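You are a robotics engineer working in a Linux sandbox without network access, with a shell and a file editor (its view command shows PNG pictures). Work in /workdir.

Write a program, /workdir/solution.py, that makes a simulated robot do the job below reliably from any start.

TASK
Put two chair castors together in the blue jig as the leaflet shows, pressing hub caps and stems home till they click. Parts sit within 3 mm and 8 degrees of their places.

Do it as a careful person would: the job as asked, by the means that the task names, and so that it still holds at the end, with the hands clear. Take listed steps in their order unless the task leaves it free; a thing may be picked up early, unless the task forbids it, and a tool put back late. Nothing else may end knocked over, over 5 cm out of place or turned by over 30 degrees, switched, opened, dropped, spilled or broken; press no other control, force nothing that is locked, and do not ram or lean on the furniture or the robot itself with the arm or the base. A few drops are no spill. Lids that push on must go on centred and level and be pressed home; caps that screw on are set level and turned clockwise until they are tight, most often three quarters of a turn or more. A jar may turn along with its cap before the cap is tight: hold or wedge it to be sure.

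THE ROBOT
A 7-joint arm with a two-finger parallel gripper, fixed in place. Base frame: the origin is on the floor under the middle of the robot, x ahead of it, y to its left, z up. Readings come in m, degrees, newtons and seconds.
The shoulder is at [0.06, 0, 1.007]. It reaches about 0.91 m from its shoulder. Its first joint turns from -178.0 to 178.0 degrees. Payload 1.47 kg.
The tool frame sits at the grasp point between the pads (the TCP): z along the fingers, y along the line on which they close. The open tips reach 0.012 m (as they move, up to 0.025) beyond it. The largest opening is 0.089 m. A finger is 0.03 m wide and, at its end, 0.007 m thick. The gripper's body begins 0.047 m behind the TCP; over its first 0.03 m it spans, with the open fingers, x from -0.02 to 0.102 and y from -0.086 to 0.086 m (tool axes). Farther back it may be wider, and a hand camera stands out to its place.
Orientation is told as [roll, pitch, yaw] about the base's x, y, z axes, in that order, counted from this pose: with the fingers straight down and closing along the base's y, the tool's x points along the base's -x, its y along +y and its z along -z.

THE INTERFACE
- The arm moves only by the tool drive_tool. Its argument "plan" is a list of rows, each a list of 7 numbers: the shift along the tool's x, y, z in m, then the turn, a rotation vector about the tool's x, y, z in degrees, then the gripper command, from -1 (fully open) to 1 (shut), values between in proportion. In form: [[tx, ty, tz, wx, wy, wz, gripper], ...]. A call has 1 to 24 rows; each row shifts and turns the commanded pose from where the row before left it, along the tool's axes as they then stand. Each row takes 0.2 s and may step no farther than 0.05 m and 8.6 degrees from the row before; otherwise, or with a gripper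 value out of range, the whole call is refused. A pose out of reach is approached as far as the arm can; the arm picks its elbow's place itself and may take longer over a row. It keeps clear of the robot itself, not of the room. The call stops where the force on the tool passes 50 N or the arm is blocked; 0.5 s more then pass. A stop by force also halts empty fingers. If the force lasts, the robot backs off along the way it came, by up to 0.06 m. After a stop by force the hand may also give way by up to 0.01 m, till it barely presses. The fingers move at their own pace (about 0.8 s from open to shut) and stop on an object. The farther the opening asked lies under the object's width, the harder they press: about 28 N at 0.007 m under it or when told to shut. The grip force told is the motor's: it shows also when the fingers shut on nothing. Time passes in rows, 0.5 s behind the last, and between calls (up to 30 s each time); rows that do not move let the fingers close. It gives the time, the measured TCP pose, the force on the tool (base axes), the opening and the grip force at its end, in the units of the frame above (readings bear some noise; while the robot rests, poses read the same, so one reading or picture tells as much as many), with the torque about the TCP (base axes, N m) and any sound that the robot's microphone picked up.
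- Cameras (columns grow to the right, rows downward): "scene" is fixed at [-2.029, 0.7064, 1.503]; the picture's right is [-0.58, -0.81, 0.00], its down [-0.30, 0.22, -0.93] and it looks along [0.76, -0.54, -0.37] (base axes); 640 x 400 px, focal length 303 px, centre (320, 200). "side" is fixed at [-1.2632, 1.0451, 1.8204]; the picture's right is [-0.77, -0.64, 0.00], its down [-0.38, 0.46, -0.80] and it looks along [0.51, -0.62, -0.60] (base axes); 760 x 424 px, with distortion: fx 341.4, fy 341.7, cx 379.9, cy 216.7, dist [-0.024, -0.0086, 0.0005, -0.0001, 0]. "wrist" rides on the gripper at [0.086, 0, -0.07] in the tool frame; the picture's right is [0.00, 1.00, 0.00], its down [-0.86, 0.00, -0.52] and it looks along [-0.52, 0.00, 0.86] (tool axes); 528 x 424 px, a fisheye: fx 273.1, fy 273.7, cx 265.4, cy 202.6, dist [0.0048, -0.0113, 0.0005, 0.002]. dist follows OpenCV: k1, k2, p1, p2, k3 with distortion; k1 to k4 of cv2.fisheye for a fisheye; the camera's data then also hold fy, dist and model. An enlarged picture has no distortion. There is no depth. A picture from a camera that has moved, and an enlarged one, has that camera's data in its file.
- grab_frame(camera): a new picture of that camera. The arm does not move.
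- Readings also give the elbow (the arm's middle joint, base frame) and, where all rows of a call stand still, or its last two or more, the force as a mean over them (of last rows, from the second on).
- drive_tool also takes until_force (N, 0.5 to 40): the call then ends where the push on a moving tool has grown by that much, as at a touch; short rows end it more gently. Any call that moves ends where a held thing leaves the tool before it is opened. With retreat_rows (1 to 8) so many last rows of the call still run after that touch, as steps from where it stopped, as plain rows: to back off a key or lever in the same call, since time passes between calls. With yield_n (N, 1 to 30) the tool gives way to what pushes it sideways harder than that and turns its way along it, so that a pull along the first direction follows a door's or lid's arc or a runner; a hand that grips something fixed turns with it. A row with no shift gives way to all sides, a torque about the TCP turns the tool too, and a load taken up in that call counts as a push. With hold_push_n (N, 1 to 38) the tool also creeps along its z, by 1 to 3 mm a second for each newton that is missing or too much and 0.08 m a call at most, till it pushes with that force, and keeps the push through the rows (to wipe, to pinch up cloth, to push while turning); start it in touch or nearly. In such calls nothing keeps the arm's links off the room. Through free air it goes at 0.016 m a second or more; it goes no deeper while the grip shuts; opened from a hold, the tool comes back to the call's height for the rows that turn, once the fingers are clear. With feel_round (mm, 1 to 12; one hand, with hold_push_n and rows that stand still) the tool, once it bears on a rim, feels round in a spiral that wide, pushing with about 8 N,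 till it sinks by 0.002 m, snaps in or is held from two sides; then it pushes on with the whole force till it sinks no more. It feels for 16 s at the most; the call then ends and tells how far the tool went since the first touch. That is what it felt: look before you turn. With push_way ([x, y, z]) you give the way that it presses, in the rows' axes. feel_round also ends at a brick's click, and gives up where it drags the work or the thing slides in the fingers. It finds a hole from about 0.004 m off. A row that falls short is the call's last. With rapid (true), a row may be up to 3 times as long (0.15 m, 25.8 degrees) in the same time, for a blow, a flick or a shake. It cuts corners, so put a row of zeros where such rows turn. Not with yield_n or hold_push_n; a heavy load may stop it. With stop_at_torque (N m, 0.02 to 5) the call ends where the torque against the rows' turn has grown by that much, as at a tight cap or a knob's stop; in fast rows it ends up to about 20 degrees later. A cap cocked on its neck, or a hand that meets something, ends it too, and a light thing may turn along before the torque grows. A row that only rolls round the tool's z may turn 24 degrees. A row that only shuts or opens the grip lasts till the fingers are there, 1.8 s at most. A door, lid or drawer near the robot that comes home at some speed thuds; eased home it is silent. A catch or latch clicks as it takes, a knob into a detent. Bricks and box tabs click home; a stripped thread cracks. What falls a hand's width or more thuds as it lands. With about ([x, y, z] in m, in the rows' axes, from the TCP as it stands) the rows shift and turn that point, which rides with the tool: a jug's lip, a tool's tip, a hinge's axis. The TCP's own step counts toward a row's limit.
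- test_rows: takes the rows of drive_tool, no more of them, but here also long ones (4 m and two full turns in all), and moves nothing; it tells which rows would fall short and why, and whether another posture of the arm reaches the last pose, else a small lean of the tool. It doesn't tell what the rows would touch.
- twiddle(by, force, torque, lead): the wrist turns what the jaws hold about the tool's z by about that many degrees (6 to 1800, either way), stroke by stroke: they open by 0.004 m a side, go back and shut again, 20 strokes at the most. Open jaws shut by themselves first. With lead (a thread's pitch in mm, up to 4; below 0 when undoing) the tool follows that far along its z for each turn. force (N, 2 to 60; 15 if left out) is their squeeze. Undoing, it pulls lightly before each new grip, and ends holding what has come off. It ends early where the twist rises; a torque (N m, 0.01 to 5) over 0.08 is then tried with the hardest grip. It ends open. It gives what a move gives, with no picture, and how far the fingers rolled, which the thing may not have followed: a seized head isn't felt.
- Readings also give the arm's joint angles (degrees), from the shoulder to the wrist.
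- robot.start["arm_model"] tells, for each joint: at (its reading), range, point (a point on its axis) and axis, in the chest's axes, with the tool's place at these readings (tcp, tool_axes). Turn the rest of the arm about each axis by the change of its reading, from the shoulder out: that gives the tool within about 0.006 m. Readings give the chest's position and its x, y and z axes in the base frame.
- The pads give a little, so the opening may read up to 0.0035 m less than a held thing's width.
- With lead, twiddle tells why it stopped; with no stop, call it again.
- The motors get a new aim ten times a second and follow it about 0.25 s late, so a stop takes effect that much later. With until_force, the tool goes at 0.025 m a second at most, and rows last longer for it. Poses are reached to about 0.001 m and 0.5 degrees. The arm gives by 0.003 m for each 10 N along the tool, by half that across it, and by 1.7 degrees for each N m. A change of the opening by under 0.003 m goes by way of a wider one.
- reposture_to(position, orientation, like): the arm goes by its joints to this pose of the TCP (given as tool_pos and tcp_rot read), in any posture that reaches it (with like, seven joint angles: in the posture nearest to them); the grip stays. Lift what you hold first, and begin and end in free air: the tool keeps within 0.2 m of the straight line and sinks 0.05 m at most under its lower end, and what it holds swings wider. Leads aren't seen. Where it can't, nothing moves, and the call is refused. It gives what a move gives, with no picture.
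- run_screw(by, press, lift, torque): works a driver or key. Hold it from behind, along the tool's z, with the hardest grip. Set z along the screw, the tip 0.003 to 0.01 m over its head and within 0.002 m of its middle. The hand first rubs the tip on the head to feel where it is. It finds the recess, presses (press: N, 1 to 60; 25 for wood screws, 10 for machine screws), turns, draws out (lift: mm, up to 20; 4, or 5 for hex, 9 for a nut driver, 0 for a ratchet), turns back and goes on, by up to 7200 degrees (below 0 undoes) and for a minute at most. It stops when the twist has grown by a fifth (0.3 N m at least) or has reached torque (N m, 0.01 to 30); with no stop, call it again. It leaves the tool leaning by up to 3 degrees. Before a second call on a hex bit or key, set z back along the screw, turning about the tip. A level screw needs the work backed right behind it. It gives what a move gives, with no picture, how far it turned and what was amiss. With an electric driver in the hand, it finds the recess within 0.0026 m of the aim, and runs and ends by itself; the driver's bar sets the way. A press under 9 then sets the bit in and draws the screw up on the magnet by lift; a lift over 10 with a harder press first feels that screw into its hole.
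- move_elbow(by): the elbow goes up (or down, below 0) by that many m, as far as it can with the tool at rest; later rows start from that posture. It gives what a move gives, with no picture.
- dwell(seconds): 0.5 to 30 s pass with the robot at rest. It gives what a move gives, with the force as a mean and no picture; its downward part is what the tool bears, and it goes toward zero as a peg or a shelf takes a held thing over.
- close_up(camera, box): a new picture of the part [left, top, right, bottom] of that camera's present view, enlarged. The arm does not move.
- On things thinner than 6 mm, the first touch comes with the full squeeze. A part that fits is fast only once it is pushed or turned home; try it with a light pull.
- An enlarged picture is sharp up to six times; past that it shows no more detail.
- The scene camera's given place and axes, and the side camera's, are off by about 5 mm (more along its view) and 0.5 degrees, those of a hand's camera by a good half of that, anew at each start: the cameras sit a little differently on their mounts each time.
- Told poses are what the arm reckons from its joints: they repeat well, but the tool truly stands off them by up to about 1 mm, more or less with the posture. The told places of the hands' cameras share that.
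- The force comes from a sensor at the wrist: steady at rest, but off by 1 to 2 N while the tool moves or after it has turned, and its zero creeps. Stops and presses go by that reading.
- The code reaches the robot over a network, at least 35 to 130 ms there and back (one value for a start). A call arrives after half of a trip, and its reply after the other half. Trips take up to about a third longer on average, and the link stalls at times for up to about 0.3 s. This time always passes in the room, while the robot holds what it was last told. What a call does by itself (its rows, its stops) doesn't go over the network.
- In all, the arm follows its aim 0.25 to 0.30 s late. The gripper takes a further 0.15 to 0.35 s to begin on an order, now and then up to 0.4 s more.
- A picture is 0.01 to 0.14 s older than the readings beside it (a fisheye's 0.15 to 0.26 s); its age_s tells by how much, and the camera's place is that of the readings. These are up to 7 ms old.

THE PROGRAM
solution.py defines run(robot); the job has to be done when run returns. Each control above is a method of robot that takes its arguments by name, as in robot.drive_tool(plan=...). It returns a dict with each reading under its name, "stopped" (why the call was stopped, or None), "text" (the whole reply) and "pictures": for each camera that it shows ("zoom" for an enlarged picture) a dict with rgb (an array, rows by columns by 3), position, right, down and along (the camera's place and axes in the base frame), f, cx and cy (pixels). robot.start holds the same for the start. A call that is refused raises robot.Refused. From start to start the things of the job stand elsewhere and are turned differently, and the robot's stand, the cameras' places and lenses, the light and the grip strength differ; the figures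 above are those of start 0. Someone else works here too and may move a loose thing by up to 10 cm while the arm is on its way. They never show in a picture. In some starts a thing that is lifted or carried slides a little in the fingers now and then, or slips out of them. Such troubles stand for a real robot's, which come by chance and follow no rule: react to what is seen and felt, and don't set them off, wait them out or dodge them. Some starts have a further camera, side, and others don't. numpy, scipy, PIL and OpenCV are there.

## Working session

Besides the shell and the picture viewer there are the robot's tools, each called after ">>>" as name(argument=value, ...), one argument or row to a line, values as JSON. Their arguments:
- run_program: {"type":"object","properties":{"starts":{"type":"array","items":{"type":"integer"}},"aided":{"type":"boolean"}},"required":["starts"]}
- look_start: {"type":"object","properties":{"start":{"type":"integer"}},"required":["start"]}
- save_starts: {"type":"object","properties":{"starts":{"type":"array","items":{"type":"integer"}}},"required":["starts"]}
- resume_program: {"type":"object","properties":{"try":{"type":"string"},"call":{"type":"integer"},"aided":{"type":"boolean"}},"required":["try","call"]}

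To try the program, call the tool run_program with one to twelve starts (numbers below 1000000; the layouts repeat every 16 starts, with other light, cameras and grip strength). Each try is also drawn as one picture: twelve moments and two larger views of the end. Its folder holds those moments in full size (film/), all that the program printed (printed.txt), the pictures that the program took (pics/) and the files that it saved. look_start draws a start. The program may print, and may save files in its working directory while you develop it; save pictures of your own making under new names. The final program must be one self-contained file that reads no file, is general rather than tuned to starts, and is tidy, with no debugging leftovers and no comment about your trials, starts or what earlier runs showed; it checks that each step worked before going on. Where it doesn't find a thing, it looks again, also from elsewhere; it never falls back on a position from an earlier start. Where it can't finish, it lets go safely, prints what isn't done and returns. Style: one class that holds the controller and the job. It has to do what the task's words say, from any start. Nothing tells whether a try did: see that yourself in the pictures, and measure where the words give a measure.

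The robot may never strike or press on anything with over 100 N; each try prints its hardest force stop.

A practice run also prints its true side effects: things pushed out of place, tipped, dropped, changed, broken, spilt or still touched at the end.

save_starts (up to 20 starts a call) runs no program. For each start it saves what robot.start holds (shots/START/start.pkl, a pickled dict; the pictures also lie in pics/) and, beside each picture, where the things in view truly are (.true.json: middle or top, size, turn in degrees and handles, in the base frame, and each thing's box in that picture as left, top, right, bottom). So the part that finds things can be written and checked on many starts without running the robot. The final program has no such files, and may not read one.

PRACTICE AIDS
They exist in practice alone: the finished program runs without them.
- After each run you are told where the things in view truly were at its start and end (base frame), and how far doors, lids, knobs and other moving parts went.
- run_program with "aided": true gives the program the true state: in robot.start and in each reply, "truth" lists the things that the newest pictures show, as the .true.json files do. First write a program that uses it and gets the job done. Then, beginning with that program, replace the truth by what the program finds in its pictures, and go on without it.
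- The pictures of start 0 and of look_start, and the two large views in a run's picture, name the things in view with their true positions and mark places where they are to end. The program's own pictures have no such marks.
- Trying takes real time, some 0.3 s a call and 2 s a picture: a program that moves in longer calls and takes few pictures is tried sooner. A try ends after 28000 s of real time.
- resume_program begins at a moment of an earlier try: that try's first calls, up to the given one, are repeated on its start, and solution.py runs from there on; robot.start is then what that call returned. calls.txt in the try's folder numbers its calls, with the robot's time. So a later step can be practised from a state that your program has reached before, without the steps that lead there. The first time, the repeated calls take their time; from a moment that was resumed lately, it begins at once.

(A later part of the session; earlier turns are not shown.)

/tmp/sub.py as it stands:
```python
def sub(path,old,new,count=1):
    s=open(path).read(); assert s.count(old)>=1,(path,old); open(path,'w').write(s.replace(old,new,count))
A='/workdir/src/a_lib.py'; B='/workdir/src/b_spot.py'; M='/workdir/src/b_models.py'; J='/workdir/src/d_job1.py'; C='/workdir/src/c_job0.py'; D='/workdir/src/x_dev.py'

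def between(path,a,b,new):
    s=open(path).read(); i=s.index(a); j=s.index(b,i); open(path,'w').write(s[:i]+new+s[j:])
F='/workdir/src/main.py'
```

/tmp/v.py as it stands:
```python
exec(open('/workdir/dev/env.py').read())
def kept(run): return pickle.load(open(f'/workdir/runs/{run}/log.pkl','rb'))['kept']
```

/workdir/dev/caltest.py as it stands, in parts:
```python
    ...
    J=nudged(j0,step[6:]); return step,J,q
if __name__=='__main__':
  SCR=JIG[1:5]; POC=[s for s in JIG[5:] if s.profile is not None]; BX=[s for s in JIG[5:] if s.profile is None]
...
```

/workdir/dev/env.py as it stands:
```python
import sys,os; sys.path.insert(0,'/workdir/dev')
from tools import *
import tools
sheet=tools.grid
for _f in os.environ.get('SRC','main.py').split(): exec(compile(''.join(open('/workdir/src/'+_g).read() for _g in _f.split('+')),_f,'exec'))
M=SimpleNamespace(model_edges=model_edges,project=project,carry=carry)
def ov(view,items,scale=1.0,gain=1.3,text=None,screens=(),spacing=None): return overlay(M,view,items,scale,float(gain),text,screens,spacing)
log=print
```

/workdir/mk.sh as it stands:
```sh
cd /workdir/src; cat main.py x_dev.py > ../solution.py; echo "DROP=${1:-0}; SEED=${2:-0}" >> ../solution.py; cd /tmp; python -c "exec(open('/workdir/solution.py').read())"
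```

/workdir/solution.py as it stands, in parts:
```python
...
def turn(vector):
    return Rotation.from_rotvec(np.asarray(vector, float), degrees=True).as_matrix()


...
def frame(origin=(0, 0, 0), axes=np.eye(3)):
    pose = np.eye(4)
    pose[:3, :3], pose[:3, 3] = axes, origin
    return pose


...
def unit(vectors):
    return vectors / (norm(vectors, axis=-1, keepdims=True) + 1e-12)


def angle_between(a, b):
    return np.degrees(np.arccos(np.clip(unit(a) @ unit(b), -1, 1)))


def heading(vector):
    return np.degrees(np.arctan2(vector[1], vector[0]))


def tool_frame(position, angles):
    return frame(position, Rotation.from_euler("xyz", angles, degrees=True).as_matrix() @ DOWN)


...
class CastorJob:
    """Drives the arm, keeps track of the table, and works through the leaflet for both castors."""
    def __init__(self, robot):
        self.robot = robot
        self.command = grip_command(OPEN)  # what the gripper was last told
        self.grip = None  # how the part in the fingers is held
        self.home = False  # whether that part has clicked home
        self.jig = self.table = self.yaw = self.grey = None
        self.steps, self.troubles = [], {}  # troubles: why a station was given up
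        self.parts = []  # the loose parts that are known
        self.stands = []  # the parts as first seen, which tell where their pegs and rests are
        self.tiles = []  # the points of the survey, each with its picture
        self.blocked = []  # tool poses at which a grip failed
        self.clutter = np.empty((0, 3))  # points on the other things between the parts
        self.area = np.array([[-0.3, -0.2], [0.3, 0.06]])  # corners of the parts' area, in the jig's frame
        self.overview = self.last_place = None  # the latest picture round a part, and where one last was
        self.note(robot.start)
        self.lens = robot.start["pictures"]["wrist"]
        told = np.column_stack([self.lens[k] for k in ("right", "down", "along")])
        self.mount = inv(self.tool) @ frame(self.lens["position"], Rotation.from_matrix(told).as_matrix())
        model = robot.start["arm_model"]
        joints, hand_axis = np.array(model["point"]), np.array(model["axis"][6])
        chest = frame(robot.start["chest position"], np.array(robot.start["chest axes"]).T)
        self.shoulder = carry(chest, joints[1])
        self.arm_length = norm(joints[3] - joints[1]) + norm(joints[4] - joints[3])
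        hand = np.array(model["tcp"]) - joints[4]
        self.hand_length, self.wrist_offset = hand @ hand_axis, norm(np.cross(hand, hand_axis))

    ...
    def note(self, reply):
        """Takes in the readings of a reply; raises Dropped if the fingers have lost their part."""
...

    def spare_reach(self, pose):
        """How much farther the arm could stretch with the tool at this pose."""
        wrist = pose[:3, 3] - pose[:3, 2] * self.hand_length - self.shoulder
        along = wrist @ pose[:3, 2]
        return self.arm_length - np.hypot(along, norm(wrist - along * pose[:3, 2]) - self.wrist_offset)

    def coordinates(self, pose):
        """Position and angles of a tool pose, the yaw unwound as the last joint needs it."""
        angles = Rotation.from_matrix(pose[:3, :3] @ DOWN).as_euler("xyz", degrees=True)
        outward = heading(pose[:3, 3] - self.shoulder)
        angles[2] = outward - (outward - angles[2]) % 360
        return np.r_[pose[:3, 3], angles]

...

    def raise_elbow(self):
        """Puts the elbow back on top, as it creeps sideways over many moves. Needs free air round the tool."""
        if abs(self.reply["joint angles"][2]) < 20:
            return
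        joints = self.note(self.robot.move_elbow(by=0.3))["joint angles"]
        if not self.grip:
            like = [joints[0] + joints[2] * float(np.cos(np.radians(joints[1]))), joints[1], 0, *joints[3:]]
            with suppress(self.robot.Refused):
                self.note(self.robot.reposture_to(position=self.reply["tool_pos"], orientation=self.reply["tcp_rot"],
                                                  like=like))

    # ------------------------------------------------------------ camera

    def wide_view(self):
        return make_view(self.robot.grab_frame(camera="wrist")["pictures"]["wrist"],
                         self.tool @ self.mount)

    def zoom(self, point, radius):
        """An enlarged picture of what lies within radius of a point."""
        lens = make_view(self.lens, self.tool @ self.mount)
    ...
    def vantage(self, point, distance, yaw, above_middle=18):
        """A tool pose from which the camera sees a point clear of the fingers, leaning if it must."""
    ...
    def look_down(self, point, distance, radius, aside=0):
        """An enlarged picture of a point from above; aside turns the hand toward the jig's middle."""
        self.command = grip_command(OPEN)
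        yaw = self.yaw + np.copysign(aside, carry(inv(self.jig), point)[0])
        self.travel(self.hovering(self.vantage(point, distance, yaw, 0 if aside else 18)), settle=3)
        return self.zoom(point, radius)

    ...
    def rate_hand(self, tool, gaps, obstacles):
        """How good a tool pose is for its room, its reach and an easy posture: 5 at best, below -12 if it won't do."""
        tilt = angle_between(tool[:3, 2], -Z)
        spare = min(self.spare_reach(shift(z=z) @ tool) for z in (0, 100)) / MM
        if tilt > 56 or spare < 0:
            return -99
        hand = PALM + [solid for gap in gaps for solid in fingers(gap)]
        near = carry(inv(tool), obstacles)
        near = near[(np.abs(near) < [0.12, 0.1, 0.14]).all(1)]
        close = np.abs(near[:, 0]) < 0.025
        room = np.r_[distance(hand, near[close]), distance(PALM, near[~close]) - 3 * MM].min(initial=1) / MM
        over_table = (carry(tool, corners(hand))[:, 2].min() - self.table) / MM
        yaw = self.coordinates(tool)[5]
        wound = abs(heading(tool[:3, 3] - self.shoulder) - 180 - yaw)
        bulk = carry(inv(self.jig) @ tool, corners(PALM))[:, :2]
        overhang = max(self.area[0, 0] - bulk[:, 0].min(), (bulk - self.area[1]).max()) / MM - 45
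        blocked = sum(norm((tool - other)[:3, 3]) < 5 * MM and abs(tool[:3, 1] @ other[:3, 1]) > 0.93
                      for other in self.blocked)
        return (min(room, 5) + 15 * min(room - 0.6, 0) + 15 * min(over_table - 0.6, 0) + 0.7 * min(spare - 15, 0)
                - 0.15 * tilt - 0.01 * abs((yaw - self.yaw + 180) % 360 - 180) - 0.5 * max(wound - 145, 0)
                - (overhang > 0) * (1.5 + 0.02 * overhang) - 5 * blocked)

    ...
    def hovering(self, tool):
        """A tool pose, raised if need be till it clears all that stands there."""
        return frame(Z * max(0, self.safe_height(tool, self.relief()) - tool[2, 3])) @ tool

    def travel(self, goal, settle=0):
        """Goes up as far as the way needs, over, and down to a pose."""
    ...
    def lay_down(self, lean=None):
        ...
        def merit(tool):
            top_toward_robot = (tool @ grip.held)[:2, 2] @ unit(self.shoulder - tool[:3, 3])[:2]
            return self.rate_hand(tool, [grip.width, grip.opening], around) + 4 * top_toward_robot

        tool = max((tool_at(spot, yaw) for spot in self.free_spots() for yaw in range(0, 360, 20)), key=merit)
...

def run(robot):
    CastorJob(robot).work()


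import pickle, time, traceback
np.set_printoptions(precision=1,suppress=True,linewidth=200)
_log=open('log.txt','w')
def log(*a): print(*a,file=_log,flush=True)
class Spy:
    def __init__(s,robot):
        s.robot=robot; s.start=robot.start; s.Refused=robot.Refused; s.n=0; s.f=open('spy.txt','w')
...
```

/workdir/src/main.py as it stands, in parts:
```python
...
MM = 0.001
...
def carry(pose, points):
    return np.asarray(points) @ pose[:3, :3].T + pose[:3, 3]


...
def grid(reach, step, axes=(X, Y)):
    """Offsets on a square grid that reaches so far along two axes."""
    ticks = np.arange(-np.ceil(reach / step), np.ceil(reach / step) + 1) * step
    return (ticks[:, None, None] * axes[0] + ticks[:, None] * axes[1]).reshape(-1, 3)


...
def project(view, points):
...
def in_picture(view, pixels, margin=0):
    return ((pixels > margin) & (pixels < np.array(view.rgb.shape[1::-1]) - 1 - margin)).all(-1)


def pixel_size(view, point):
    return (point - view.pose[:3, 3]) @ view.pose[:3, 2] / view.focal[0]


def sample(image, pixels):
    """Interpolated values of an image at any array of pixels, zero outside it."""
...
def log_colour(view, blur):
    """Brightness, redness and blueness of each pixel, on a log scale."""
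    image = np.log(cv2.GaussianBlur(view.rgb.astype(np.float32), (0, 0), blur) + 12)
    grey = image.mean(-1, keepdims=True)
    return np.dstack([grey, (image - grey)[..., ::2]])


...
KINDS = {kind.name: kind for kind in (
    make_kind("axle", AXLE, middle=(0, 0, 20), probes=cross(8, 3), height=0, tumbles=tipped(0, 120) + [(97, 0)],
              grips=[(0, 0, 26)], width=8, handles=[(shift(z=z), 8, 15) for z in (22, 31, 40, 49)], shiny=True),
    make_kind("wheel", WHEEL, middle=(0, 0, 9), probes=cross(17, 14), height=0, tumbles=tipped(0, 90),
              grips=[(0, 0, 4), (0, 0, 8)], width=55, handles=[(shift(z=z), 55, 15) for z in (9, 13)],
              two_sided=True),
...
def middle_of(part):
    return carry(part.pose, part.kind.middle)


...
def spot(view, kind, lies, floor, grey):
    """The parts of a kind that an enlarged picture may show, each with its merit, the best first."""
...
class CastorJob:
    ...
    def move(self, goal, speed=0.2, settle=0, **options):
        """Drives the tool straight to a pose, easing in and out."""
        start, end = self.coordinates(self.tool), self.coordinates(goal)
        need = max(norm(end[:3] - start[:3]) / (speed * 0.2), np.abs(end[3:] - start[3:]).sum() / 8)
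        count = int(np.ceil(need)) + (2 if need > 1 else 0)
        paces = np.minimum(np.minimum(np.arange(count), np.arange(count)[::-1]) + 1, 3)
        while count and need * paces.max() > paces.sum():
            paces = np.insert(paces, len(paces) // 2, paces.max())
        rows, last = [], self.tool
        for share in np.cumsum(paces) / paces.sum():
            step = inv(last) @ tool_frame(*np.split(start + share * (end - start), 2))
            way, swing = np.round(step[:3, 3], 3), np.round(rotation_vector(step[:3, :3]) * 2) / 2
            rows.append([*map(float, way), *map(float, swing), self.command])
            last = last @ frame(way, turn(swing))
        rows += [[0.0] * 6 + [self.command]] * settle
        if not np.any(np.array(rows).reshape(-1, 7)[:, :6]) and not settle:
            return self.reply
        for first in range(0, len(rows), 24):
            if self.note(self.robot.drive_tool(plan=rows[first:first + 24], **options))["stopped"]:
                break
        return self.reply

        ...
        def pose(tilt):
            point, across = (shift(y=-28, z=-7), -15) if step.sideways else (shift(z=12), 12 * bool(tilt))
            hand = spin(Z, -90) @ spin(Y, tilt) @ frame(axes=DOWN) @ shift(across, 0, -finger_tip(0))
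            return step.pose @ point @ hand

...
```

```bash
cd /workdir && bash /tmp/L.sh 021_start7 021_start9 | cut -c1-420; cat > /tmp/10.py <<'P'
exec(open('/tmp/v.py').read())
ims=[]
def crop(v,k,pose,r=0.06,text='',size=320,draw=True):
    p=project(v,carry(pose,k.middle)); h=int(r/pixel_size(v,pose[:3,3]))
    im=ov(v,[(k.solids,pose)] if draw else [],1.0,1.4,spacing=2.5*MM)
    H,W=im.shape[:2]; x,y=int(W-p[0]),int(H-p[1]); im=cv2.copyMakeBorder(im,500,500,500,500,0)[y+500-h:y+500+h,x+500-h:x+500+h]
    im=cv2.resize(im,(size,size),interpolation=cv2.INTER_CUBIC); cv2.putText(im,text,(5,18),0,0.6,(255,0,0),2); return im
if __name__=='__main__':
    for run,kind,sel in eval(sys.argv[1]):
        K=[k for k in kept(run) if k[0]=='examine' and k[2]==kind]; print(len(K)//2,[k[6] for k in K[::2]])
        for i in sel:
            for k in K[2*i:2*i+2]: ims.append(crop(k[1],KINDS[kind],k[3],text='%s %d'%(run[4:],k[6])))
    sheet(ims,4)
P
python /tmp/10.py "[('021_start2','body',[0]),('021_start11','body',[0,1,2])]"
```

```text
== 021_start7

axle 1 t=66; grip 9 tilt 0; hold [ 3 -0 -5] [-0 -0 0 ] q 0.60 gap 8.0; left 9 of 4; hold [-3 -0 5] [ 0 -0 0 ] q 0.66 gap 8.0; left 4 of 4; left 0 of 4; proud 0 m 0.83
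axle 1 t=118; grip 9 tilt 0; test drop 0.30 [32, 32, 53, 53, 31]; proud 0 m 0.83
axle 2 t=150; seek axle found 13s; grip 9 tilt 0; left 0 of 4; proud 0 m 0.87
disc 1 t=386; grip 3 tilt 0; test drop 0.87 [26, 26, 61, 61, 61]; proud None m 0.08
disc 2 t=434; examine disc [ 16 -19 -0 ] 0.78>0.92 tilt 0 low 16.0; seek disc found 16s; grip -2 tilt 0; left 0 of 30; proud 1 m 0.90
wheel 1 t=546; grip 9 tilt 0; test drop 0.41 [25, 25, 40, 40, 61, 61, 82, 82, 82]; proud None m 0.12
wheel 2 t=584; examine wheel [-207 -68 9] 0.62>0.52 tilt 73 low 0.0; examine wheel [-204 142 -5] 0.61>-0.30 tilt 77 low -16.4; seek wheel found 63s; grip 9 tilt 0; left 5 of 25; proud 0 m 0.71
wheel 1 t=687; grip 6 tilt 0; test drop 0.87 [51, 51, 81, 81, 81]; proud None m 0.18
wheel 2 t=735; examine wheel [ 15 -35 -0 ] 0.59>0.73 tilt 0 low 16.0; seek wheel found 24s; grip 7 tilt 0; left 4 of 25; proud 0 m 0.71
cap 1 t=815; grip 1 tilt 18; test drop 0.53 [36, 36, 68, 68, 82, 82, 82]; proud None m 0.06
cap 2 t=851; examine cap [-137 33 -16 ] 0.70>0.79 tilt 0 low 0.0; seek cap found 21s; grip -2 tilt 21; left 2 of 7; proud 1 m 0.84; proud 0 m 0.85
cap 1 t=932; examine cap [ 60 -120 -7] 0.59>0.83 tilt 49 low 0.0; grip None; turn 16 tilt 1; laid down [ 240 -140 -5]
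cap 2 t=974; examine cap [ 240 -139 -16 ] 0.76>0.90 tilt 0 low 0.0; seek cap found 20s; grip 9 tilt 0; test drop 0.10 [19, 19, 37, 37, 60, 60, 82, 82, 82]
cap 3 t=1020; ! 612 SHORT; seek cap found 20s; grip 9 tilt 0; ! 635 SHORT; ! 636 SHORT; ! 637 SHORT; ! 638 SHORT; ! 639 SHORT; ! 640 SHORT; ! 641 SHORT; ! 643 SHORT; ! 645 SHORT; ! 646 SHORT; ! 647 SHORT; ! 648 SHORT; ! 649 SHORT; ! 650 SHORT; ! 652 SHORT; ! 653 SHORT; ! 654 SHORT; ! 655 SHORT; ! 656 SHORT; ! 658 SHORT; ! 660 SHORT; ! 661 SHORT; ! 662 SHORT; ! 663 SHORT; ! 664 SHORT; ! 665 SHORT; ! 667 SHORT; ! 668 S
cap 4 t=1151; examine cap [ 239 -158 -16 ] 0.74>0.88 tilt 0 low 0.0; seek cap found 21s; grip 9 tilt 0; ! 750 SHORT; ! 751 SHORT; ! 752 SHORT; ! 753 SHORT; ! 754 SHORT; ! 755 SHORT; ! 756 SHORT; ! 758 SHORT; ! 760 SHORT; ! 761 SHORT; ! 762 SHORT; ! 763 SHORT; ! 764 SHORT; ! 765 SHORT; ! 768 SHORT; ! 769 SHORT; ! 770 SHORT; ! 771 SHORT; ! 772 SHORT; ! 774 SHORT; ! 776 SHORT; ! 777 SHORT; ! 778 SHORT; ! 779 SHORT; ! 78
cap 5 t=1284; examine cap [ 240 -159 -16 ] 0.71>0.90 tilt 0 low 0.0; seek cap found 21s; grip 9 tilt 0; ! 862 SHORT; ! 863 SHORT; ! 864 SHORT; ! 865 SHORT; ! 866 SHORT; ! 867 SHORT; ! 868 SHORT; ! 870 SHORT; ! 872 SHORT; ! 873 SHORT; ! 874 SHORT; ! 875 SHORT; ! 876 SHORT; ! 877 SHORT; ! 879 SHORT; ! 880 SHORT; ! 881 SHORT; ! 882 SHORT; ! 883 SHORT; ! 885 SHORT; ! 887 SHORT; ! 888 SHORT; ! 889 SHORT; ! 890 SHORT; ! 89
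cap 6 t=1416; examine cap [ 239 -158 -16 ] 0.74>0.91 tilt 0 low 0.0; seek cap found 21s; grip 9 tilt 0; ! 974 SHORT; ! 975 SHORT; ! 976 SHORT; ! 977 SHORT; ! 978 SHORT; ! 979 SHORT; ! 980 SHORT; ! 982 SHORT; ! 984 SHORT; ! 985 SHORT; ! 986 SHORT; ! 987 SHORT; ! 988 SHORT; ! 989 SHORT; ! 991 SHORT; ! 992 SHORT; ! 993 SHORT; ! 994 SHORT; ! 995 SHORT; ! 997 SHORT; ! 999 SHORT; ! 1000 SHORT; ! 1001 SHORT; ! 1002 SHORT; !
cap 7 t=1548; examine cap [ 240 -158 -16 ] 0.72>0.91 tilt 0 low 0.0; seek cap found 21s; grip 9 tilt 0; ! 1086 SHORT;
stem 1 t=2346; ! 1740 SHORT; examine stem [-105 -159 12 ] 0.66>0.81 tilt 90 low 19.9; grip 10 tilt 0; hold [-0 0 2] [-0 -0 0] q 0.61 gap 10.8; left 0 of 18; proud -0 m 0.64
real 2479 cpu 242
== 021_start9

axle 1 t=112; grip 6 tilt 0; test drop 0.28 [69, 69, 30]
axle 2 t=142; examine axle [-405 -32 -5 ] 0.52>0.08 tilt 89 low 0.0; examine axle [-288 -108 -3] 0.46>0.68 tilt 98 low 0.0; seek axle found 47s; grip None; turn 20 tilt 10; laid down [ 220 -160 7]
axle 3 t=232; examine axle [ 210 -146 -4] 0.69>0.77 tilt 97 low 0.0; seek axle found 28s; grip None; turn 29 tilt 33; laid down [-160 -160 6]
axle 4 t=304; seek axle found 16s; grip 9 tilt 0; left 0 of 4; proud 0 m 0.89
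wheel 1 t=357; grip 6 tilt 0; ! 214 thud ; test drop 0.38 [127, 127, 82]
wheel 2 t=388; seek wheel found 17s; grip 7 tilt 0; left -0 of 54; proud -0 m 0.87
disc 1 t=590; grip 3 tilt 0; test drop 0.02 [26, 26, 62, 62, 62]
disc 2 t=618; examine disc [ 62 -180 4 ] 0.89>0.91 tilt 0 low 20.0; seek disc found 16s; grip 3 tilt 0; left 6 of 30; proud 1 m 0.91
wheel 1 t=780; grip 8 tilt 0; test drop 0.87 [26, 26, 46, 46, 65, 65, 82, 82, 82]; proud None m 0.24
wheel 2 t=825; examine wheel [ 10 -17 9] 0.68>0.82 tilt 22 low 16.0; seek wheel found 24s; grip 5 tilt 11; left 5 of 25; proud -0 m 0.84
stem 1 t=1007; grip 10 tilt 0; test drop 0.50 [39, 39, 39]; proud None m -0.04
stem 2 t=1041; examine stem [ 4 -188 4] 0.59>0.77 tilt 85 low 12.0; seek stem found 25s; grip 2 tilt 1; left 0 of 18; proud -0 m 0.76
13 [291, 325, 333, 341, 349, 357, 365, 373, 381, 389, 397, 405, 413]
2 [273, 303]
```

View /tmp/a.png

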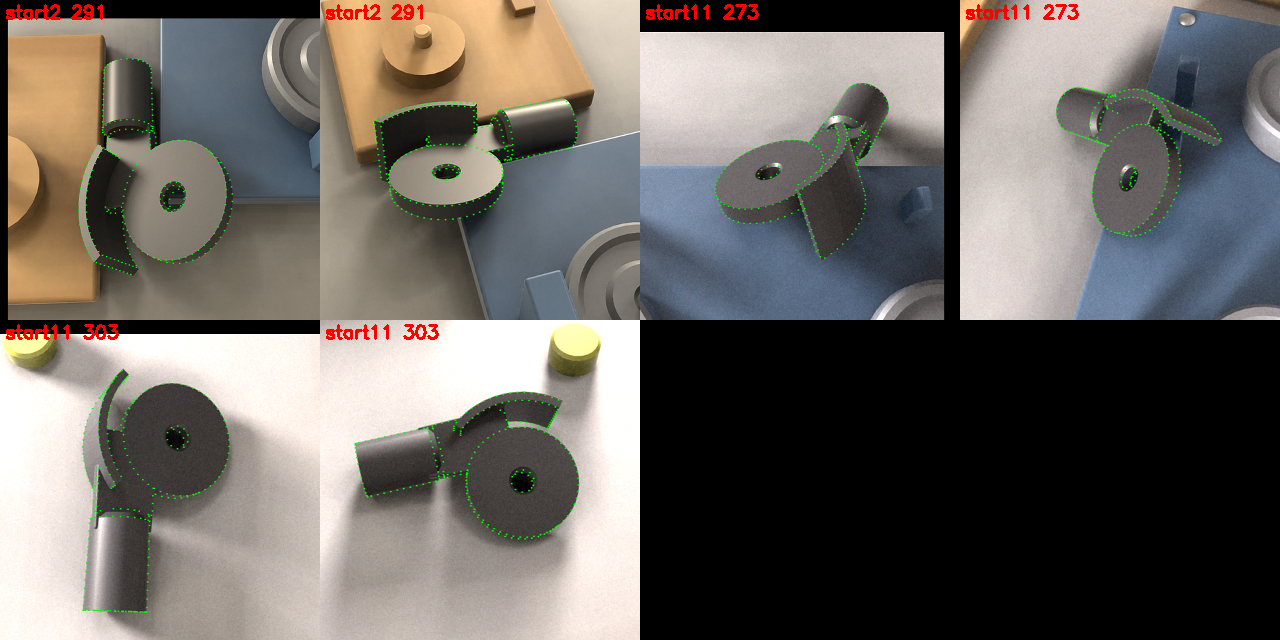

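```bash
cd /workdir && awk '$1>=596 && $1<=660' runs/021_start7/spy.txt | sed -E 's/F \[[^]]*\]//; s/drive_tool/d/; s/\{\}//' | cut -c1-170 | head -48; grep -c SHORT runs/021_start*/spy.txt; grep -h SHORT runs/021_start11/spy.txt | cut -c1-200
```

```text
597 d 12  t 1000.2 [0.5161, 0.2728, 0.869] [0.0, 0.3, -135.4]  gap 0.0796 J [49.5, 55.1, -43.1, 61.7, -144.4, -74.9, 146.4]   
598 move_elbow 0  t 1001.3 [0.5162, 0.273, 0.8687] [0.0, 0.3, -135.3]  gap 0.0796 J [45.4, 52.9, -33.0, 60.8, -152.9, -73.0, 150.9]   
599 reposture_to 0  t 1002.3 [0.5166, 0.2732, 0.8689] [0.0, 0.3, -135.3]  gap 0.0796 J [39.9, 51.0, -20.3, 59.8, -163.3, -71.4, 156.7]   
600 d 3  t 1003.5 [0.5158, 0.2738, 0.8425] [-0.2, -0.2, -134.8]  gap 0.0796 J [42.4, 53.5, -25.5, 61.5, -158.2, -69.5, 153.3]   
602 d 1  t 1005.3 [0.5158, 0.2738, 0.8427] [-0.2, -0.2, -134.8]  gap 0.0336 J [42.4, 53.5, -25.4, 61.5, -158.3, -69.5, 153.3]   
603 d 5  t 1006.9 [0.5157, 0.2733, 0.7956] [-0.2, -0.2, -134.8]  gap 0.0336 J [46.3, 58.2, -33.8, 64.9, -148.6, -65.6, 147.4]   
604 d 10 {'until_force': 5} t 1009.5 [0.5157, 0.2738, 0.7558] [-0.2, -0.2, -134.8]  gap 0.0336 J [46.0, 61.6, -33.1, 65.6, -146.8, -61.9, 146.4]   
605 d 1  t 1010.9 [0.5157, 0.2738, 0.7559] [-0.2, -0.2, -134.8]  gap 0.022 J [46.0, 61.6, -33.1, 65.6, -146.8, -61.9, 146.4]   
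606 d 4  t 1012.3 [0.5156, 0.2734, 0.7676] [-0.2, -0.2, -134.8]  gap 0.022 J [46.3, 60.6, -33.7, 65.6, -147.0, -63.0, 146.5]   
607 move_elbow 0  t 1013.6 [0.5156, 0.2737, 0.7674] [-0.2, -0.1, -134.8]  gap 0.022 J [43.4, 59.3, -27.2, 65.0, -153.3, -61.7, 150.0]   
608 d 1  t 1014.4 [0.5156, 0.2733, 0.7752] [-0.1, -0.1, -134.8]  gap 0.022 J [43.6, 58.6, -27.6, 65.1, -153.4, -62.4, 150.1]   
609 d 8  t 1016.6 [0.5059, 0.3486, 0.7748] [0.1, -0.1, -106.9]  gap 0.028 J [46.7, 71.3, -30.8, 41.1, -149.6, -72.9, 133.1]   
610 d 1  t 1018.0 [0.506, 0.3486, 0.7748] [0.1, -0.1, -107.0]  gap 0.0 J [46.7, 71.3, -30.8, 41.1, -149.6, -72.9, 133.1]   
611 dwell 0  t 1019.6 [0.506, 0.3486, 0.7748] [0.1, -0.1, -106.9]  gap 0.0 J [46.7, 71.3, -30.8, 41.1, -149.6, -72.9, 133.1]   
612 d 8  t 1021.9 [0.5059, 0.3483, 0.8652] [0.1, 0.0, -106.7]  gap 0.0884 J [49.9, 75.8, -71.8, 30.8, -112.8, -93.2, 127.5] SHORT  
613 d 7  t 1023.9 [0.3898, 0.3465, 0.9913] [0.0, 0.0, -134.7]  gap 0.0884 J [81.8, 52.8, -79.0, 72.2, -128.5, -92.3, 147.3]   
614 move_elbow 0  t 1025.7 [0.3901, 0.3466, 0.9911] [0.0, 0.0, -134.6]  gap 0.0884 J [58.5, 34.3, -22.0, 67.8, -167.6, -80.2, 172.5]   
615 reposture_to 0  t 1026.5 [0.3899, 0.3466, 0.9908] [0.0, -0.1, -134.6]  gap 0.0884 J [58.6, 34.3, -22.2, 67.8, -167.5, -80.2, 172.5]   
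616 d 4  t 1027.9 [0.3884, 0.3468, 0.9909] [0.0, -0.1, -134.6]  gap 0.0884 J [61.2, 34.7, -26.7, 68.2, -165.0, -80.4, 170.8]   
618 d 6  t 1035.4 [0.4964, 0.2587, 0.9903] [0.0, -0.1, -134.6]  gap 0.0884 J [48.1, 46.6, -42.9, 54.2, -150.4, -88.4, 149.2]   
619 move_elbow 0  t 1036.5 [0.4961, 0.2591, 0.9915] [0.0, 0.0, -134.6]  gap 0.0884 J [40.6, 43.4, -23.5, 53.0, -164.0, -86.2, 156.6]   
620 reposture_to 0  t 1037.4 [0.4962, 0.2589, 0.9911] [0.0, -0.1, -134.6]  gap 0.0884 J [40.6, 43.5, -23.7, 52.9, -164.0, -86.3, 156.5]   
621 d 8  t 1039.7 [0.4953, 0.2604, 0.8836] [0.0, -0.1, -134.6]  gap 0.0884 J [50.5, 47.1, -38.3, 70.9, -151.4, -71.3, 146.9]   
624 d 1  t 1041.4 [0.5216, 0.2804, 0.8834] [0.0, -0.1, -135.1]  gap 0.0796 J [45.8, 56.6, -38.1, 53.3, -148.3, -78.6, 150.5]   
625 move_elbow 0  t 1042.5 [0.5217, 0.2802, 0.8837] [0.0, 0.0, -135.1]  gap 0.0796 J [38.9, 53.8, -19.6, 52.3, -163.9, -76.1, 158.2]   
626 reposture_to 0  t 1043.4 [0.5218, 0.2803, 0.8836] [0.1, 0.0, -135.2]  gap 0.0796 J [40.1, 54.2, -22.8, 52.3, -161.2, -76.5, 156.9]   
627 d 6  t 1045.2 [0.521, 0.2804, 0.8428] [0.0, -0.1, -135.1]  gap 0.0796 J [45.5, 57.3, -34.5, 57.9, -150.0, -72.5, 150.4]   
629 d 1  t 1047.0 [0.521, 0.2804, 0.8429] [0.0, -0.1, -135.1]  gap 0.0344 J [45.5, 57.3, -34.5, 57.9, -150.0, -72.5, 150.4]   
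630 d 5  t 1048.6 [0.5217, 0.2817, 0.7956] [0.0, -0.1, -135.1]  gap 0.0344 J [45.7, 60.6, -34.0, 60.1, -148.2, -67.6, 149.2]   
631 d 10 {'until_force': 5} t 1051.2 [0.521, 0.2811, 0.7557] [0.0, -0.1, -135.1]  gap 0.0344 J [45.6, 63.8, -33.4, 61.4, -146.5, -63.6, 148.0]   
632 d 1  t 1052.7 [0.521, 0.281, 0.7556] [0.0, -0.1, -135.1]  gap 0.0216 J [45.6, 63.8, -33.5, 61.4, -146.5, -63.6, 148.0]   
633 d 4  t 1054.1 [0.5213, 0.2811, 0.7674] [0.0, -0.1, -135.1]  gap 0.0216 J [45.9, 62.8, -34.0, 61.3, -146.7, -64.7, 148.1]   
634 d 1  t 1055.1 [0.5207, 0.281, 0.7806] [0.0, -0.1, -135.1]  gap 0.0216 J [46.2, 61.7, -34.6, 61.4, -146.8, -65.9, 148.2]   
635 d 8  t 1057.4 [0.5093, 0.3584, 0.7813] [0.5, 0.2, -105.4]  gap 0.0216 J [46.4, 78.4, -43.6, 28.5, -137.0, -80.2, 132.3] SHORT  
636 d 5  t 1058.8 [0.5082, 0.3619, 0.7843] [0.3, 0.4, -103.7]  gap 0.0216 J [50.5, 83.1, -71.6, 30.6, -109.2, -86.3, 125.3] SHORT  
637 d 6  t 1059.9 [0.5061, 0.3652, 0.7849] [0.3, 0.4, -101.8]  gap 0.0216 J [48.5, 84.5, -73.6, 25.3, -107.0, -87.7, 126.1] SHORT  
638 d 6  t 1060.7 [0.5045, 0.367, 0.7867] [0.3, 0.4, -100.8]  gap 0.0216 J [50.0, 84.9, -78.0, 27.5, -102.8, -88.6, 123.9] SHORT  
639 d 7  t 1061.5 [0.5035, 0.3696, 0.7875] [0.4, 0.5, -100.1]  gap 0.0216 J [50.8, 85.3, -80.6, 28.5, -100.3, -89.1, 122.8] SHORT  
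640 d 7  t 1062.3 [0.503, 0.3703, 0.7885] [0.4, 0.6, -99.4]  gap 0.0216 J [50.6, 85.2, -80.7, 27.8, -100.2, -89.2, 122.6] SHORT  
641 d 10  t 1063.4 [0.4998, 0.375, 0.7905] [0.5, 0.7, -96.9]  gap 0.0216 J [49.6, 85.5, -81.3, 24.6, -99.4, -89.7, 122.2] SHORT  
642 move_elbow 0  t 1064.3 [0.4997, 0.3752, 0.7906] [0.5, 0.7, -96.9]  gap 0.0216 J [49.6, 85.5, -81.3, 24.6, -99.4, -89.7, 122.2]   
643 d 12  t 1065.1 [0.4987, 0.3771, 0.7917] [0.6, 0.8, -96.2]  gap 0.0216 J [50.0, 85.4, -81.4, 25.0, -99.3, -89.7, 121.5] SHORT  
645 d 12  t 1066.2 [0.4975, 0.3782, 0.7915] [0.4, 0.8, -95.2]  gap 0.0216 J [50.4, 85.3, -81.4, 25.4, -99.3, -89.8, 120.4] SHORT  
646 d 24 {'until_force': 5} t 1067.5 [0.4954, 0.3812, 0.7926] [0.7, 0.9, -94.0]  gap 0.0216 J [49.2, 85.5, -81.7, 22.2, -99.0, -90.0, 121.2] SHORT  
647 d 14 {'until_force': 5} t 1068.3 [0.4954, 0.3813, 0.7929] [0.7, 0.9, -93.5]  gap 0.0216 J [49.2, 85.5, -81.7, 22.1, -99.0, -90.0, 120.8] SHORT  
648 d 24 {'until_force': 6} t 1069.5 [0.4943, 0.3831, 0.7927] [0.8, 0.9, -92.9]  gap 0.0216 J [51.9, 85.2, -82.4, 27.4, -98.5, -89.7, 117.7] SHORT  
649 d 24 {'until_force': 6} t 1070.5 [0.4944, 0.3827, 0.794] [0.7, 0.9, -91.9]  gap 0.0216 J [51.0, 85.4, -82.8, 25.5, -98.0, -90.1, 117.6] SHORT  
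650 d 23 {'until_force': 6} t 1071.5 [0.494, 0.3833, 0.795] [0.8, 0.9, -90.9]  gap 0.0216 J [50.6, 85.3, -82.9, 24.6, -97.9, -90.2, 117.2] SHORT  
runs/021_start11/spy.txt:1
runs/021_start2/spy.txt:0
runs/021_start7/spy.txt:559
runs/021_start9/spy.txt:0
93 drive_tool 7 {} t 141.1 [0.2531, 0.7017, 0.9659] [-0.1, 8.8, -134.9] F [-0.4, 0.5, 0.2] gap 0.0887 J [75.7, 61.7, 1.6, 24.4, -5.9, 86.3, 31.3] SHORT  
```

```bash
cd /workdir && awk '$1>=566 && $1<=590' runs/021_start7/spy.txt | sed -E 's/F \[[^]]*\]//; s/drive_tool/d/; s/\{\}//; s/gap [0-9.]*//' | cut -c1-170; python - <<'P'
import re,numpy as np,glob
for r in sorted(glob.glob('/workdir/runs/021*/spy.txt')):
    J=np.array([eval(m) for m in re.findall(r'J (\[.*?\])',open(r).read())]); t=open(r).read()
    if '7/' in r: J=J[:400]
    print(r[-16:],J.min(0),J.max(0),t.count('move_elbow'),len(J))
P
```

```text
567 d 12  t 951.4 [0.4134, 0.4245, 0.8631] [-0.3, -0.8, -132.7]   J [49.2, 22.5, 1.0, 105.0, 0.0, 53.3, 2.9]   
568 d 3  t 952.6 [0.4115, 0.4251, 0.8425] [0.1, -0.9, -132.7]   J [51.9, 24.2, -1.7, 106.0, 0.8, 50.7, 2.6]   
570 d 1  t 954.4 [0.4115, 0.425, 0.8427] [0.1, -0.9, -132.7]   J [51.9, 24.2, -1.7, 106.0, 0.8, 50.7, 2.6]   
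571 d 5  t 956.0 [0.4125, 0.4253, 0.7983] [0.1, -0.9, -132.7]   J [51.6, 28.7, -1.3, 107.3, 0.8, 44.9, 2.5]   
572 d 10 {'until_force': 5} t 958.6 [0.4119, 0.4251, 0.7585] [0.1, -0.9, -132.7]   J [51.3, 33.1, -1.0, 107.9, 0.7, 40.0, 2.6]   
573 d 1  t 960.0 [0.4119, 0.4251, 0.7585] [0.1, -0.9, -132.7]   J [51.3, 33.1, -1.0, 107.9, 0.7, 40.0, 2.6]   
574 d 4  t 961.5 [0.4121, 0.4251, 0.7704] [0.1, -0.9, -132.7]   J [51.3, 31.7, -1.0, 107.8, 0.6, 41.4, 2.6]   
575 d 4  t 963.3 [0.4123, 0.4251, 0.7977] [0.1, -0.9, -132.6]   J [51.2, 28.7, -0.9, 107.4, 0.5, 44.8, 2.7]   
576 d 12  t 966.3 [0.5105, 0.2691, 0.7981] [0.6, 48.2, -139.7]   J [7.2, 29.6, 18.8, 146.8, -8.2, -41.5, -11.8]   
577 d 4  t 967.7 [0.5112, 0.2714, 0.7662] [-0.1, 48.2, -140.2]   J [8.6, 36.7, 17.5, 144.1, -7.9, -45.5, -13.6]   
578 d 1 {'until_force': 4} t 968.5 [0.5108, 0.2696, 0.7672] [-0.2, 48.2, -140.2]   J [8.3, 36.4, 17.5, 144.4, -8.1, -45.5, -13.5]   
579 d 6 {'until_force': 4} t 970.4 [0.5114, 0.2703, 0.7583] [-0.1, 48.2, -140.2]   J [8.7, 38.4, 17.1, 143.5, -8.0, -46.5, -14.0]   
580 d 1  t 971.6 [0.5114, 0.2702, 0.7583] [-0.1, 48.2, -140.2]   J [8.7, 38.4, 17.1, 143.5, -8.0, -46.5, -14.0]   
581 d 8  t 973.8 [0.5109, 0.2704, 0.8452] [-0.1, 48.2, -140.2]   J [2.9, 19.6, 22.2, 148.7, -12.4, -33.8, -5.7]   
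582 d 6  t 975.9 [0.5114, 0.2693, 0.9908] [-0.1, 48.5, -139.9]   J [-23.3, 0.3, 38.2, 125.7, -113.7, -20.3, 97.6]   
583 d 9  t 978.5 [0.5297, 0.2063, 0.99] [0.1, -0.2, -134.6]   J [27.9, 45.0, -10.5, 48.5, -172.7, -87.2, 154.7]   
584 d 4  t 980.0 [0.5303, 0.2054, 0.9911] [0.0, -0.2, -134.6]   J [27.7, 45.1, -10.5, 48.1, -172.7, -87.4, 154.5]   
586 d 4  t 982.7 [0.4918, 0.2493, 0.9917] [0.1, -0.2, -134.7]   J [41.7, 40.8, -25.3, 57.8, -163.9, -84.5, 155.1]   
587 move_elbow 0  t 983.6 [0.4915, 0.25, 0.9913] [0.0, -0.2, -134.6]   J [41.8, 40.8, -25.2, 57.9, -163.9, -84.5, 155.2]   
588 reposture_to 0  t 984.6 [0.4916, 0.25, 0.9912] [0.0, -0.3, -134.7]   J [43.7, 41.6, -29.6, 57.9, -160.9, -85.0, 153.5]   
589 d 8  t 986.8 [0.4916, 0.2494, 0.8861] [0.2, 0.1, -134.7]   J [51.3, 44.8, -39.2, 74.8, -151.8, -69.9, 145.5]   
_start11/spy.txt [-120.7  -59.7  -48.6   24.4  -24.4   20.1 -171.8] [ 93.1  61.7 155.1 161.1 175.5 119.1 155.2] 11 489
1_start2/spy.txt [ 33.2 -21.9 -31.4  49.2 -22.8   0.  -96.8] [ 96.7  60.8  29.1 152.9   7.4  81.2  96.9] 6 449
1_start7/spy.txt [  26.1   -7.9  -33.4   39.   -19.6   32.9 -106.3] [102.3  68.9  22.5 131.5  15.   90.7 127.2] 122 400
1_start9/spy.txt [  23.5  -36.   -50.9   41.1 -108.2   21.1 -138.8] [ 98.8  59.9  57.1 157.   97.  112.6 157.7] 9 536
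```

```bash
cd /workdir && python - <<'P'
exec(open('/tmp/sub.py').read())
between(F,'''        self.arm_length = ''','''        hand = np.array(model["tcp"])''','''        self.upper_arm, self.forearm = norm(joints[3] - joints[1]), norm(joints[4] - joints[3])
        self.forearm_skew = angle_between(joints[4] - joints[3], np.array(model["axis"][4]))
''')
between(F,'''    def spare_reach''','''    def coordinates''','''    def wrist_at(self, pose):
        """Where the wrist stands, seen from the shoulder, with the tool at a pose."""
        flange = pose[:3, 3] - pose[:3, 2] * self.hand_length - self.shoulder
        return flange - unit(flange - (flange @ pose[:3, 2]) * pose[:3, 2]) * self.wrist_offset

    def spare_reach(self, pose):
        """How much farther the arm could stretch with the tool at a pose."""
        return self.upper_arm + self.forearm - norm(self.wrist_at(pose))

    def wrist_bend(self, pose):
        """About how far the hand is bent in from the forearm's line. Below zero the wrist may flip over."""
        wrist = self.wrist_at(pose)
        cosine = (self.forearm ** 2 + wrist @ wrist - self.upper_arm ** 2) / (2 * self.forearm * norm(wrist))
        forearm = angle_between(wrist, -Z) - np.degrees(np.arccos(np.clip(cosine, -1, 1))) - self.forearm_skew
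        return forearm - heading([-pose[2, 2], pose[:2, 2] @ unit(wrist[:2])])

''')
between(F,'''    def raise_elbow''','''    # ------------------------------------------------------------ camera''','''    def raise_elbow(self):
        """Puts the elbow back on top, as it creeps sideways over many moves."""
        if abs(self.reply["joint angles"][2]) > 25:
            self.note(self.robot.move_elbow(by=0.3))

    def is_twisted(self):
        joints = self.reply["joint angles"]
        return abs(joints[2]) > 50 or abs(joints[4]) > 90

    def untwist(self):
        """Brings the arm back to its usual posture, high over the near side of the table."""
        outward = heading(self.jig[:3, 3] - self.shoulder)
        position = np.r_[(self.shoulder + turn(Z * outward) @ X * 0.42)[:2], self.table + 0.36]
        self.travel(tool_frame(position, (0, 0, outward - 180)))
        with suppress(self.robot.Refused):
            self.note(self.robot.reposture_to(position=position.tolist(), orientation=[0, 0, float(outward - 180)],
                                              like=[float(outward), 0, 0, 110, 0, 70, 0]))

''')
sub(F,'''        self.travel(self.hovering(self.vantage(point, distance, yaw, 0 if aside else 18)), settle=3)
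''','''        goal = self.hovering(self.vantage(point, distance, yaw, 0 if aside else 18))
        self.travel(goal, settle=3)
        if self.is_twisted():
            self.untwist()
            self.travel(goal, settle=3)
''')
sub(F,'''        return (min(room, 5) + 15 * min(room - 0.6, 0) + 15 * min(over_table - 0.6, 0) + 0.7 * min(spare - 15, 0)
''','''        return (min(room, 5) + 15 * min(room - 0.6, 0) + 15 * min(over_table - 0.6, 0) + 0.7 * min(spare - 15, 0)
                + 0.2 * np.clip(self.wrist_bend(tool) - 5, -25, 0)
''')
sub(F,'''            top_toward_robot = (tool @ grip.held)[:2, 2] @ unit(self.shoulder - tool[:3, 3])[:2]
            return self.rate_hand(tool, [grip.width, grip.opening], around) + 4 * top_toward_robot
''','''            """A part that stays tipped is best taken again if its top points across the arm."""
            along_arm = (tool @ grip.held)[:2, 2] @ unit((tool[:3, 3] - self.shoulder)[:2])
            return self.rate_hand(tool, [grip.width, grip.opening], around) - 3 * abs(along_arm)
''')
s=open(F).read()
open('/workdir/solution.py','w').write(s+'''
def run(robot):
    j=CastorJob(robot); j.jig=frame([0.3,0.55,0.746],turn(Z*-45)); j.table=0.73
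    def show(t): r=j.reply; print(t,r['t'],r['tool_pos'],r['tcp_rot'],r['joint angles'],'bend %.0f'%j.wrist_bend(j.tool),j.is_twisted(),r['stopped'])
    show('start'); j.untwist(); show('home')
    for like in ([60,30,0,70,-170,-80,165],[-110,-10,170,110,0,70,0],[66,30,10,70,170,-80,-165],[175,-79,-91,104,-76,83,63]):
        try: j.note(robot.reposture_to(position=j.reply['tool_pos'],orientation=j.reply['tcp_rot'],like=like)); show('twist')
        except robot.Refused as e: print('refused',e); continue
        j.untwist(); show('home')
''')
P
```

```text
(no output)
```

>>> run_program(
  starts=[2],
)

```text
start 2: the program ran to its end; ended at 52 s after 22 calls; force stops 0; side effects: none; picture: runs/022_start2/film.png
truly, at the start (base frame, m): castor axle middle [0.231, 0.708, 0.759], turned 75.0 degrees; grey castor wheel middle [0.06, 0.552, 0.739], turned -45.0 degrees; grey castor wheel middle [-0.02, 0.585, 0.739], turned -148.0 degrees; castor body middle [0.107, 0.656, 0.757], turned -18.0 degrees; brake disc middle [0.121, 0.453, 0.752], turned -42.0 degrees; castor axle middle [0.244, 0.467, 0.759], turned -60.0 degrees; grey castor wheel middle [0.343, 0.224, 0.739], turned 7.0 degrees; grey castor wheel middle [0.444, 0.302, 0.739], turned -120.0 degrees; castor body middle [0.464, 0.434, 0.757], turned -43.0 degrees; brake disc middle [0.214, 0.371, 0.752], turned -42.0 degrees; hub cap middle [0.365, 0.363, 0.736], turned -46.0 degrees; castor stem middle [0.1, 0.494, 0.758], turned -42.0 degrees; hub cap middle [0.315, 0.4, 0.736], turned 167.0 degrees; castor stem middle [0.256, 0.354, 0.758], turned -42.0 degrees; castor parts board middle [0.178, 0.424, 0.743], turned -42.0 degrees; body rest middle [0.468, 0.438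, 0.745], turned -43.0 degrees
truly, at the end (base frame, m): castor axle middle [0.231, 0.708, 0.759], turned 75.0 degrees; grey castor wheel middle [0.06, 0.552, 0.739], turned -45.0 degrees; grey castor wheel middle [-0.02, 0.585, 0.739], turned -148.0 degrees; castor body middle [0.107, 0.656, 0.757], turned -18.0 degrees; brake disc middle [0.121, 0.453, 0.752], turned -42.0 degrees; castor axle middle [0.244, 0.467, 0.759], turned -60.0 degrees; grey castor wheel middle [0.343, 0.224, 0.739], turned 7.0 degrees; grey castor wheel middle [0.444, 0.302, 0.739], turned -120.0 degrees; castor body middle [0.464, 0.434, 0.757], turned -43.0 degrees; brake disc middle [0.214, 0.371, 0.752], turned -42.0 degrees; hub cap middle [0.365, 0.363, 0.736], turned -46.0 degrees; castor stem middle [0.1, 0.494, 0.758], turned -42.0 degrees; hub cap middle [0.315, 0.4, 0.736], turned 167.0 degrees; castor stem middle [0.256, 0.354, 0.758], turned -42.0 degrees; castor parts board middle [0.178, 0.424, 0.743], turned -42.0 degrees; body rest middle [0.468, 0.438, 0.745], turned -43.0 degrees
start 0.0 [0.2675, 0.4401, 1.0145] [0.0, 0.0, 0.1] [61.2, 1.8, 3.6, 107.1, -0.1, 71.2, -115.3] bend 71 False None
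home 7.5 [0.2284, 0.3855, 1.0897] [0.2, 0.1, -113.4] [66.0, -11.2, 0.5, 108.8, -0.1, 82.4, -0.2] bend 82 False None
twist 12.5 [0.2291, 0.3854, 1.0899] [0.0, 0.1, -113.3] [76.5, 21.2, -15.7, 69.9, -174.4, -89.5, 175.2] bend 82 True None
home 19.1 [0.2273, 0.385, 1.0903] [-0.1, 0.0, -113.4] [68.5, -11.3, -1.8, 108.8, -0.2, 82.5, 0.1] bend 83 False None
twist 23.2 [0.2268, 0.3847, 1.0904] [-0.2, 0.2, -113.2] [-96.7, 11.9, 165.2, 109.0, -2.9, 82.4, 2.3] bend 82 True None
home 29.9 [0.2279, 0.3846, 1.09] [-0.2, 0.1, -113.7] [66.3, -11.4, 0.0, 108.8, 0.2, 82.4, 0.0] bend 82 False None
twist 35.7 [0.2283, 0.3845, 1.0898] [-0.4, 0.2, -113.8] [51.0, 21.5, 23.2, 70.3, 172.0, -89.5, -173.4] bend 82 True None
home 43.2 [0.2283, 0.3845, 1.09] [-0.1, 0.0, -113.7] [65.5, -11.3, 0.7, 108.8, 0.3, 82.5, -0.1] bend 83 False None
twist 46.0 [0.228, 0.3842, 1.0894] [-0.2, 0.0, -113.6] [165.5, -53.8, -59.8, 104.8, -45.8, 103.9, 39.7] bend 82 True None
home 52.2 [0.2281, 0.3845, 1.0894] [0.1, 0.0, -113.4] [67.8, -11.4, -1.2, 108.9, -0.4, 82.4, 0.1] bend 82 False None
```

```bash
cd /workdir && cat > /tmp/11.py <<'P'
exec(open('/tmp/v.py').read())
d=pickle.load(open('/workdir/runs/021_start11/log.pkl','rb')); n,jig,mount,grey,parts,fitted=d['states'][-8]; table=jig[2,3]-0.016
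print(grey,[s[0] for s in d['states']])
P=np.array([0.367,0.275,0.74]); k=KINDS['body']
S=[x for x in d['kept'] if x[0]=='seek' and x[6]>320 and in_picture(x[1],project(x[1],P),60)]
print([x[6] for x in S]); ims=[]
for x in S[:4]:
    v=x[1]; v.mask=1.0; t=time.time()
    c=sample(log_colour(v,2.0),project(v,P+grid(0.01,0.01)))-grey; print(c[4],np.median(log_colour(v,2.0),axis=(0,1))-grey)
    r=spot(v,k,k.tumbled,table+4*MM,grey)
    print('%.1fs'%(time.time()-t),[('%.2f'%p.merit,round(norm((middle_of(p)-P)[:2])/MM),round(angle_between(p.pose[:3,2],Z))) for p in r[:6]])
    ims.append(ov(v,[(k.solids,r[0].pose)] if r else [],1.0,1.0))
sheet(ims,2)
P
python /tmp/11.py
```

```text
[ 5.15  0.06 -0.06] [47, 76, 92, 123, 136, 140, 159, 193, 226, 251, 289, 321, 402, 456, 483, 509, 543, 560, 592]
[327, 353, 356, 412, 437, 440]
[-1.24 -0.01  0.02] [-0.03 -0.02  0.02]
72.6s [('0.41', 109, 109), ('0.39', 112, 72), ('0.39', 8, 127), ('0.38', 4, 170), ('0.38', 4, 158), ('0.38', 115, 72)]
[-1.27 -0.02  0.02] [ 0.04 -0.02  0.02]
37.2s [('0.44', 139, 90), ('0.43', 159, 36), ('0.43', 142, 128), ('0.42', 2, 171), ('0.41', 141, 110), ('0.41', 159, 144)]
[-1.1  -0.01  0.02] [-0.15 -0.02  0.02]
54.6s [('0.52', 6, 168), ('0.37', 266, 113), ('0.35', 35, 120), ('0.35', 37, 119), ('0.34', 238, 90), ('0.33', 238, 90)]
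[-1.25 -0.01  0.02] [-0.03 -0.02  0.02]
78.9s [('0.41', 114, 72), ('0.41', 108, 71), ('0.41', 5, 170), ('0.40', 8, 127), ('0.39', 109, 109), ('0.38', 120, 79)]
```

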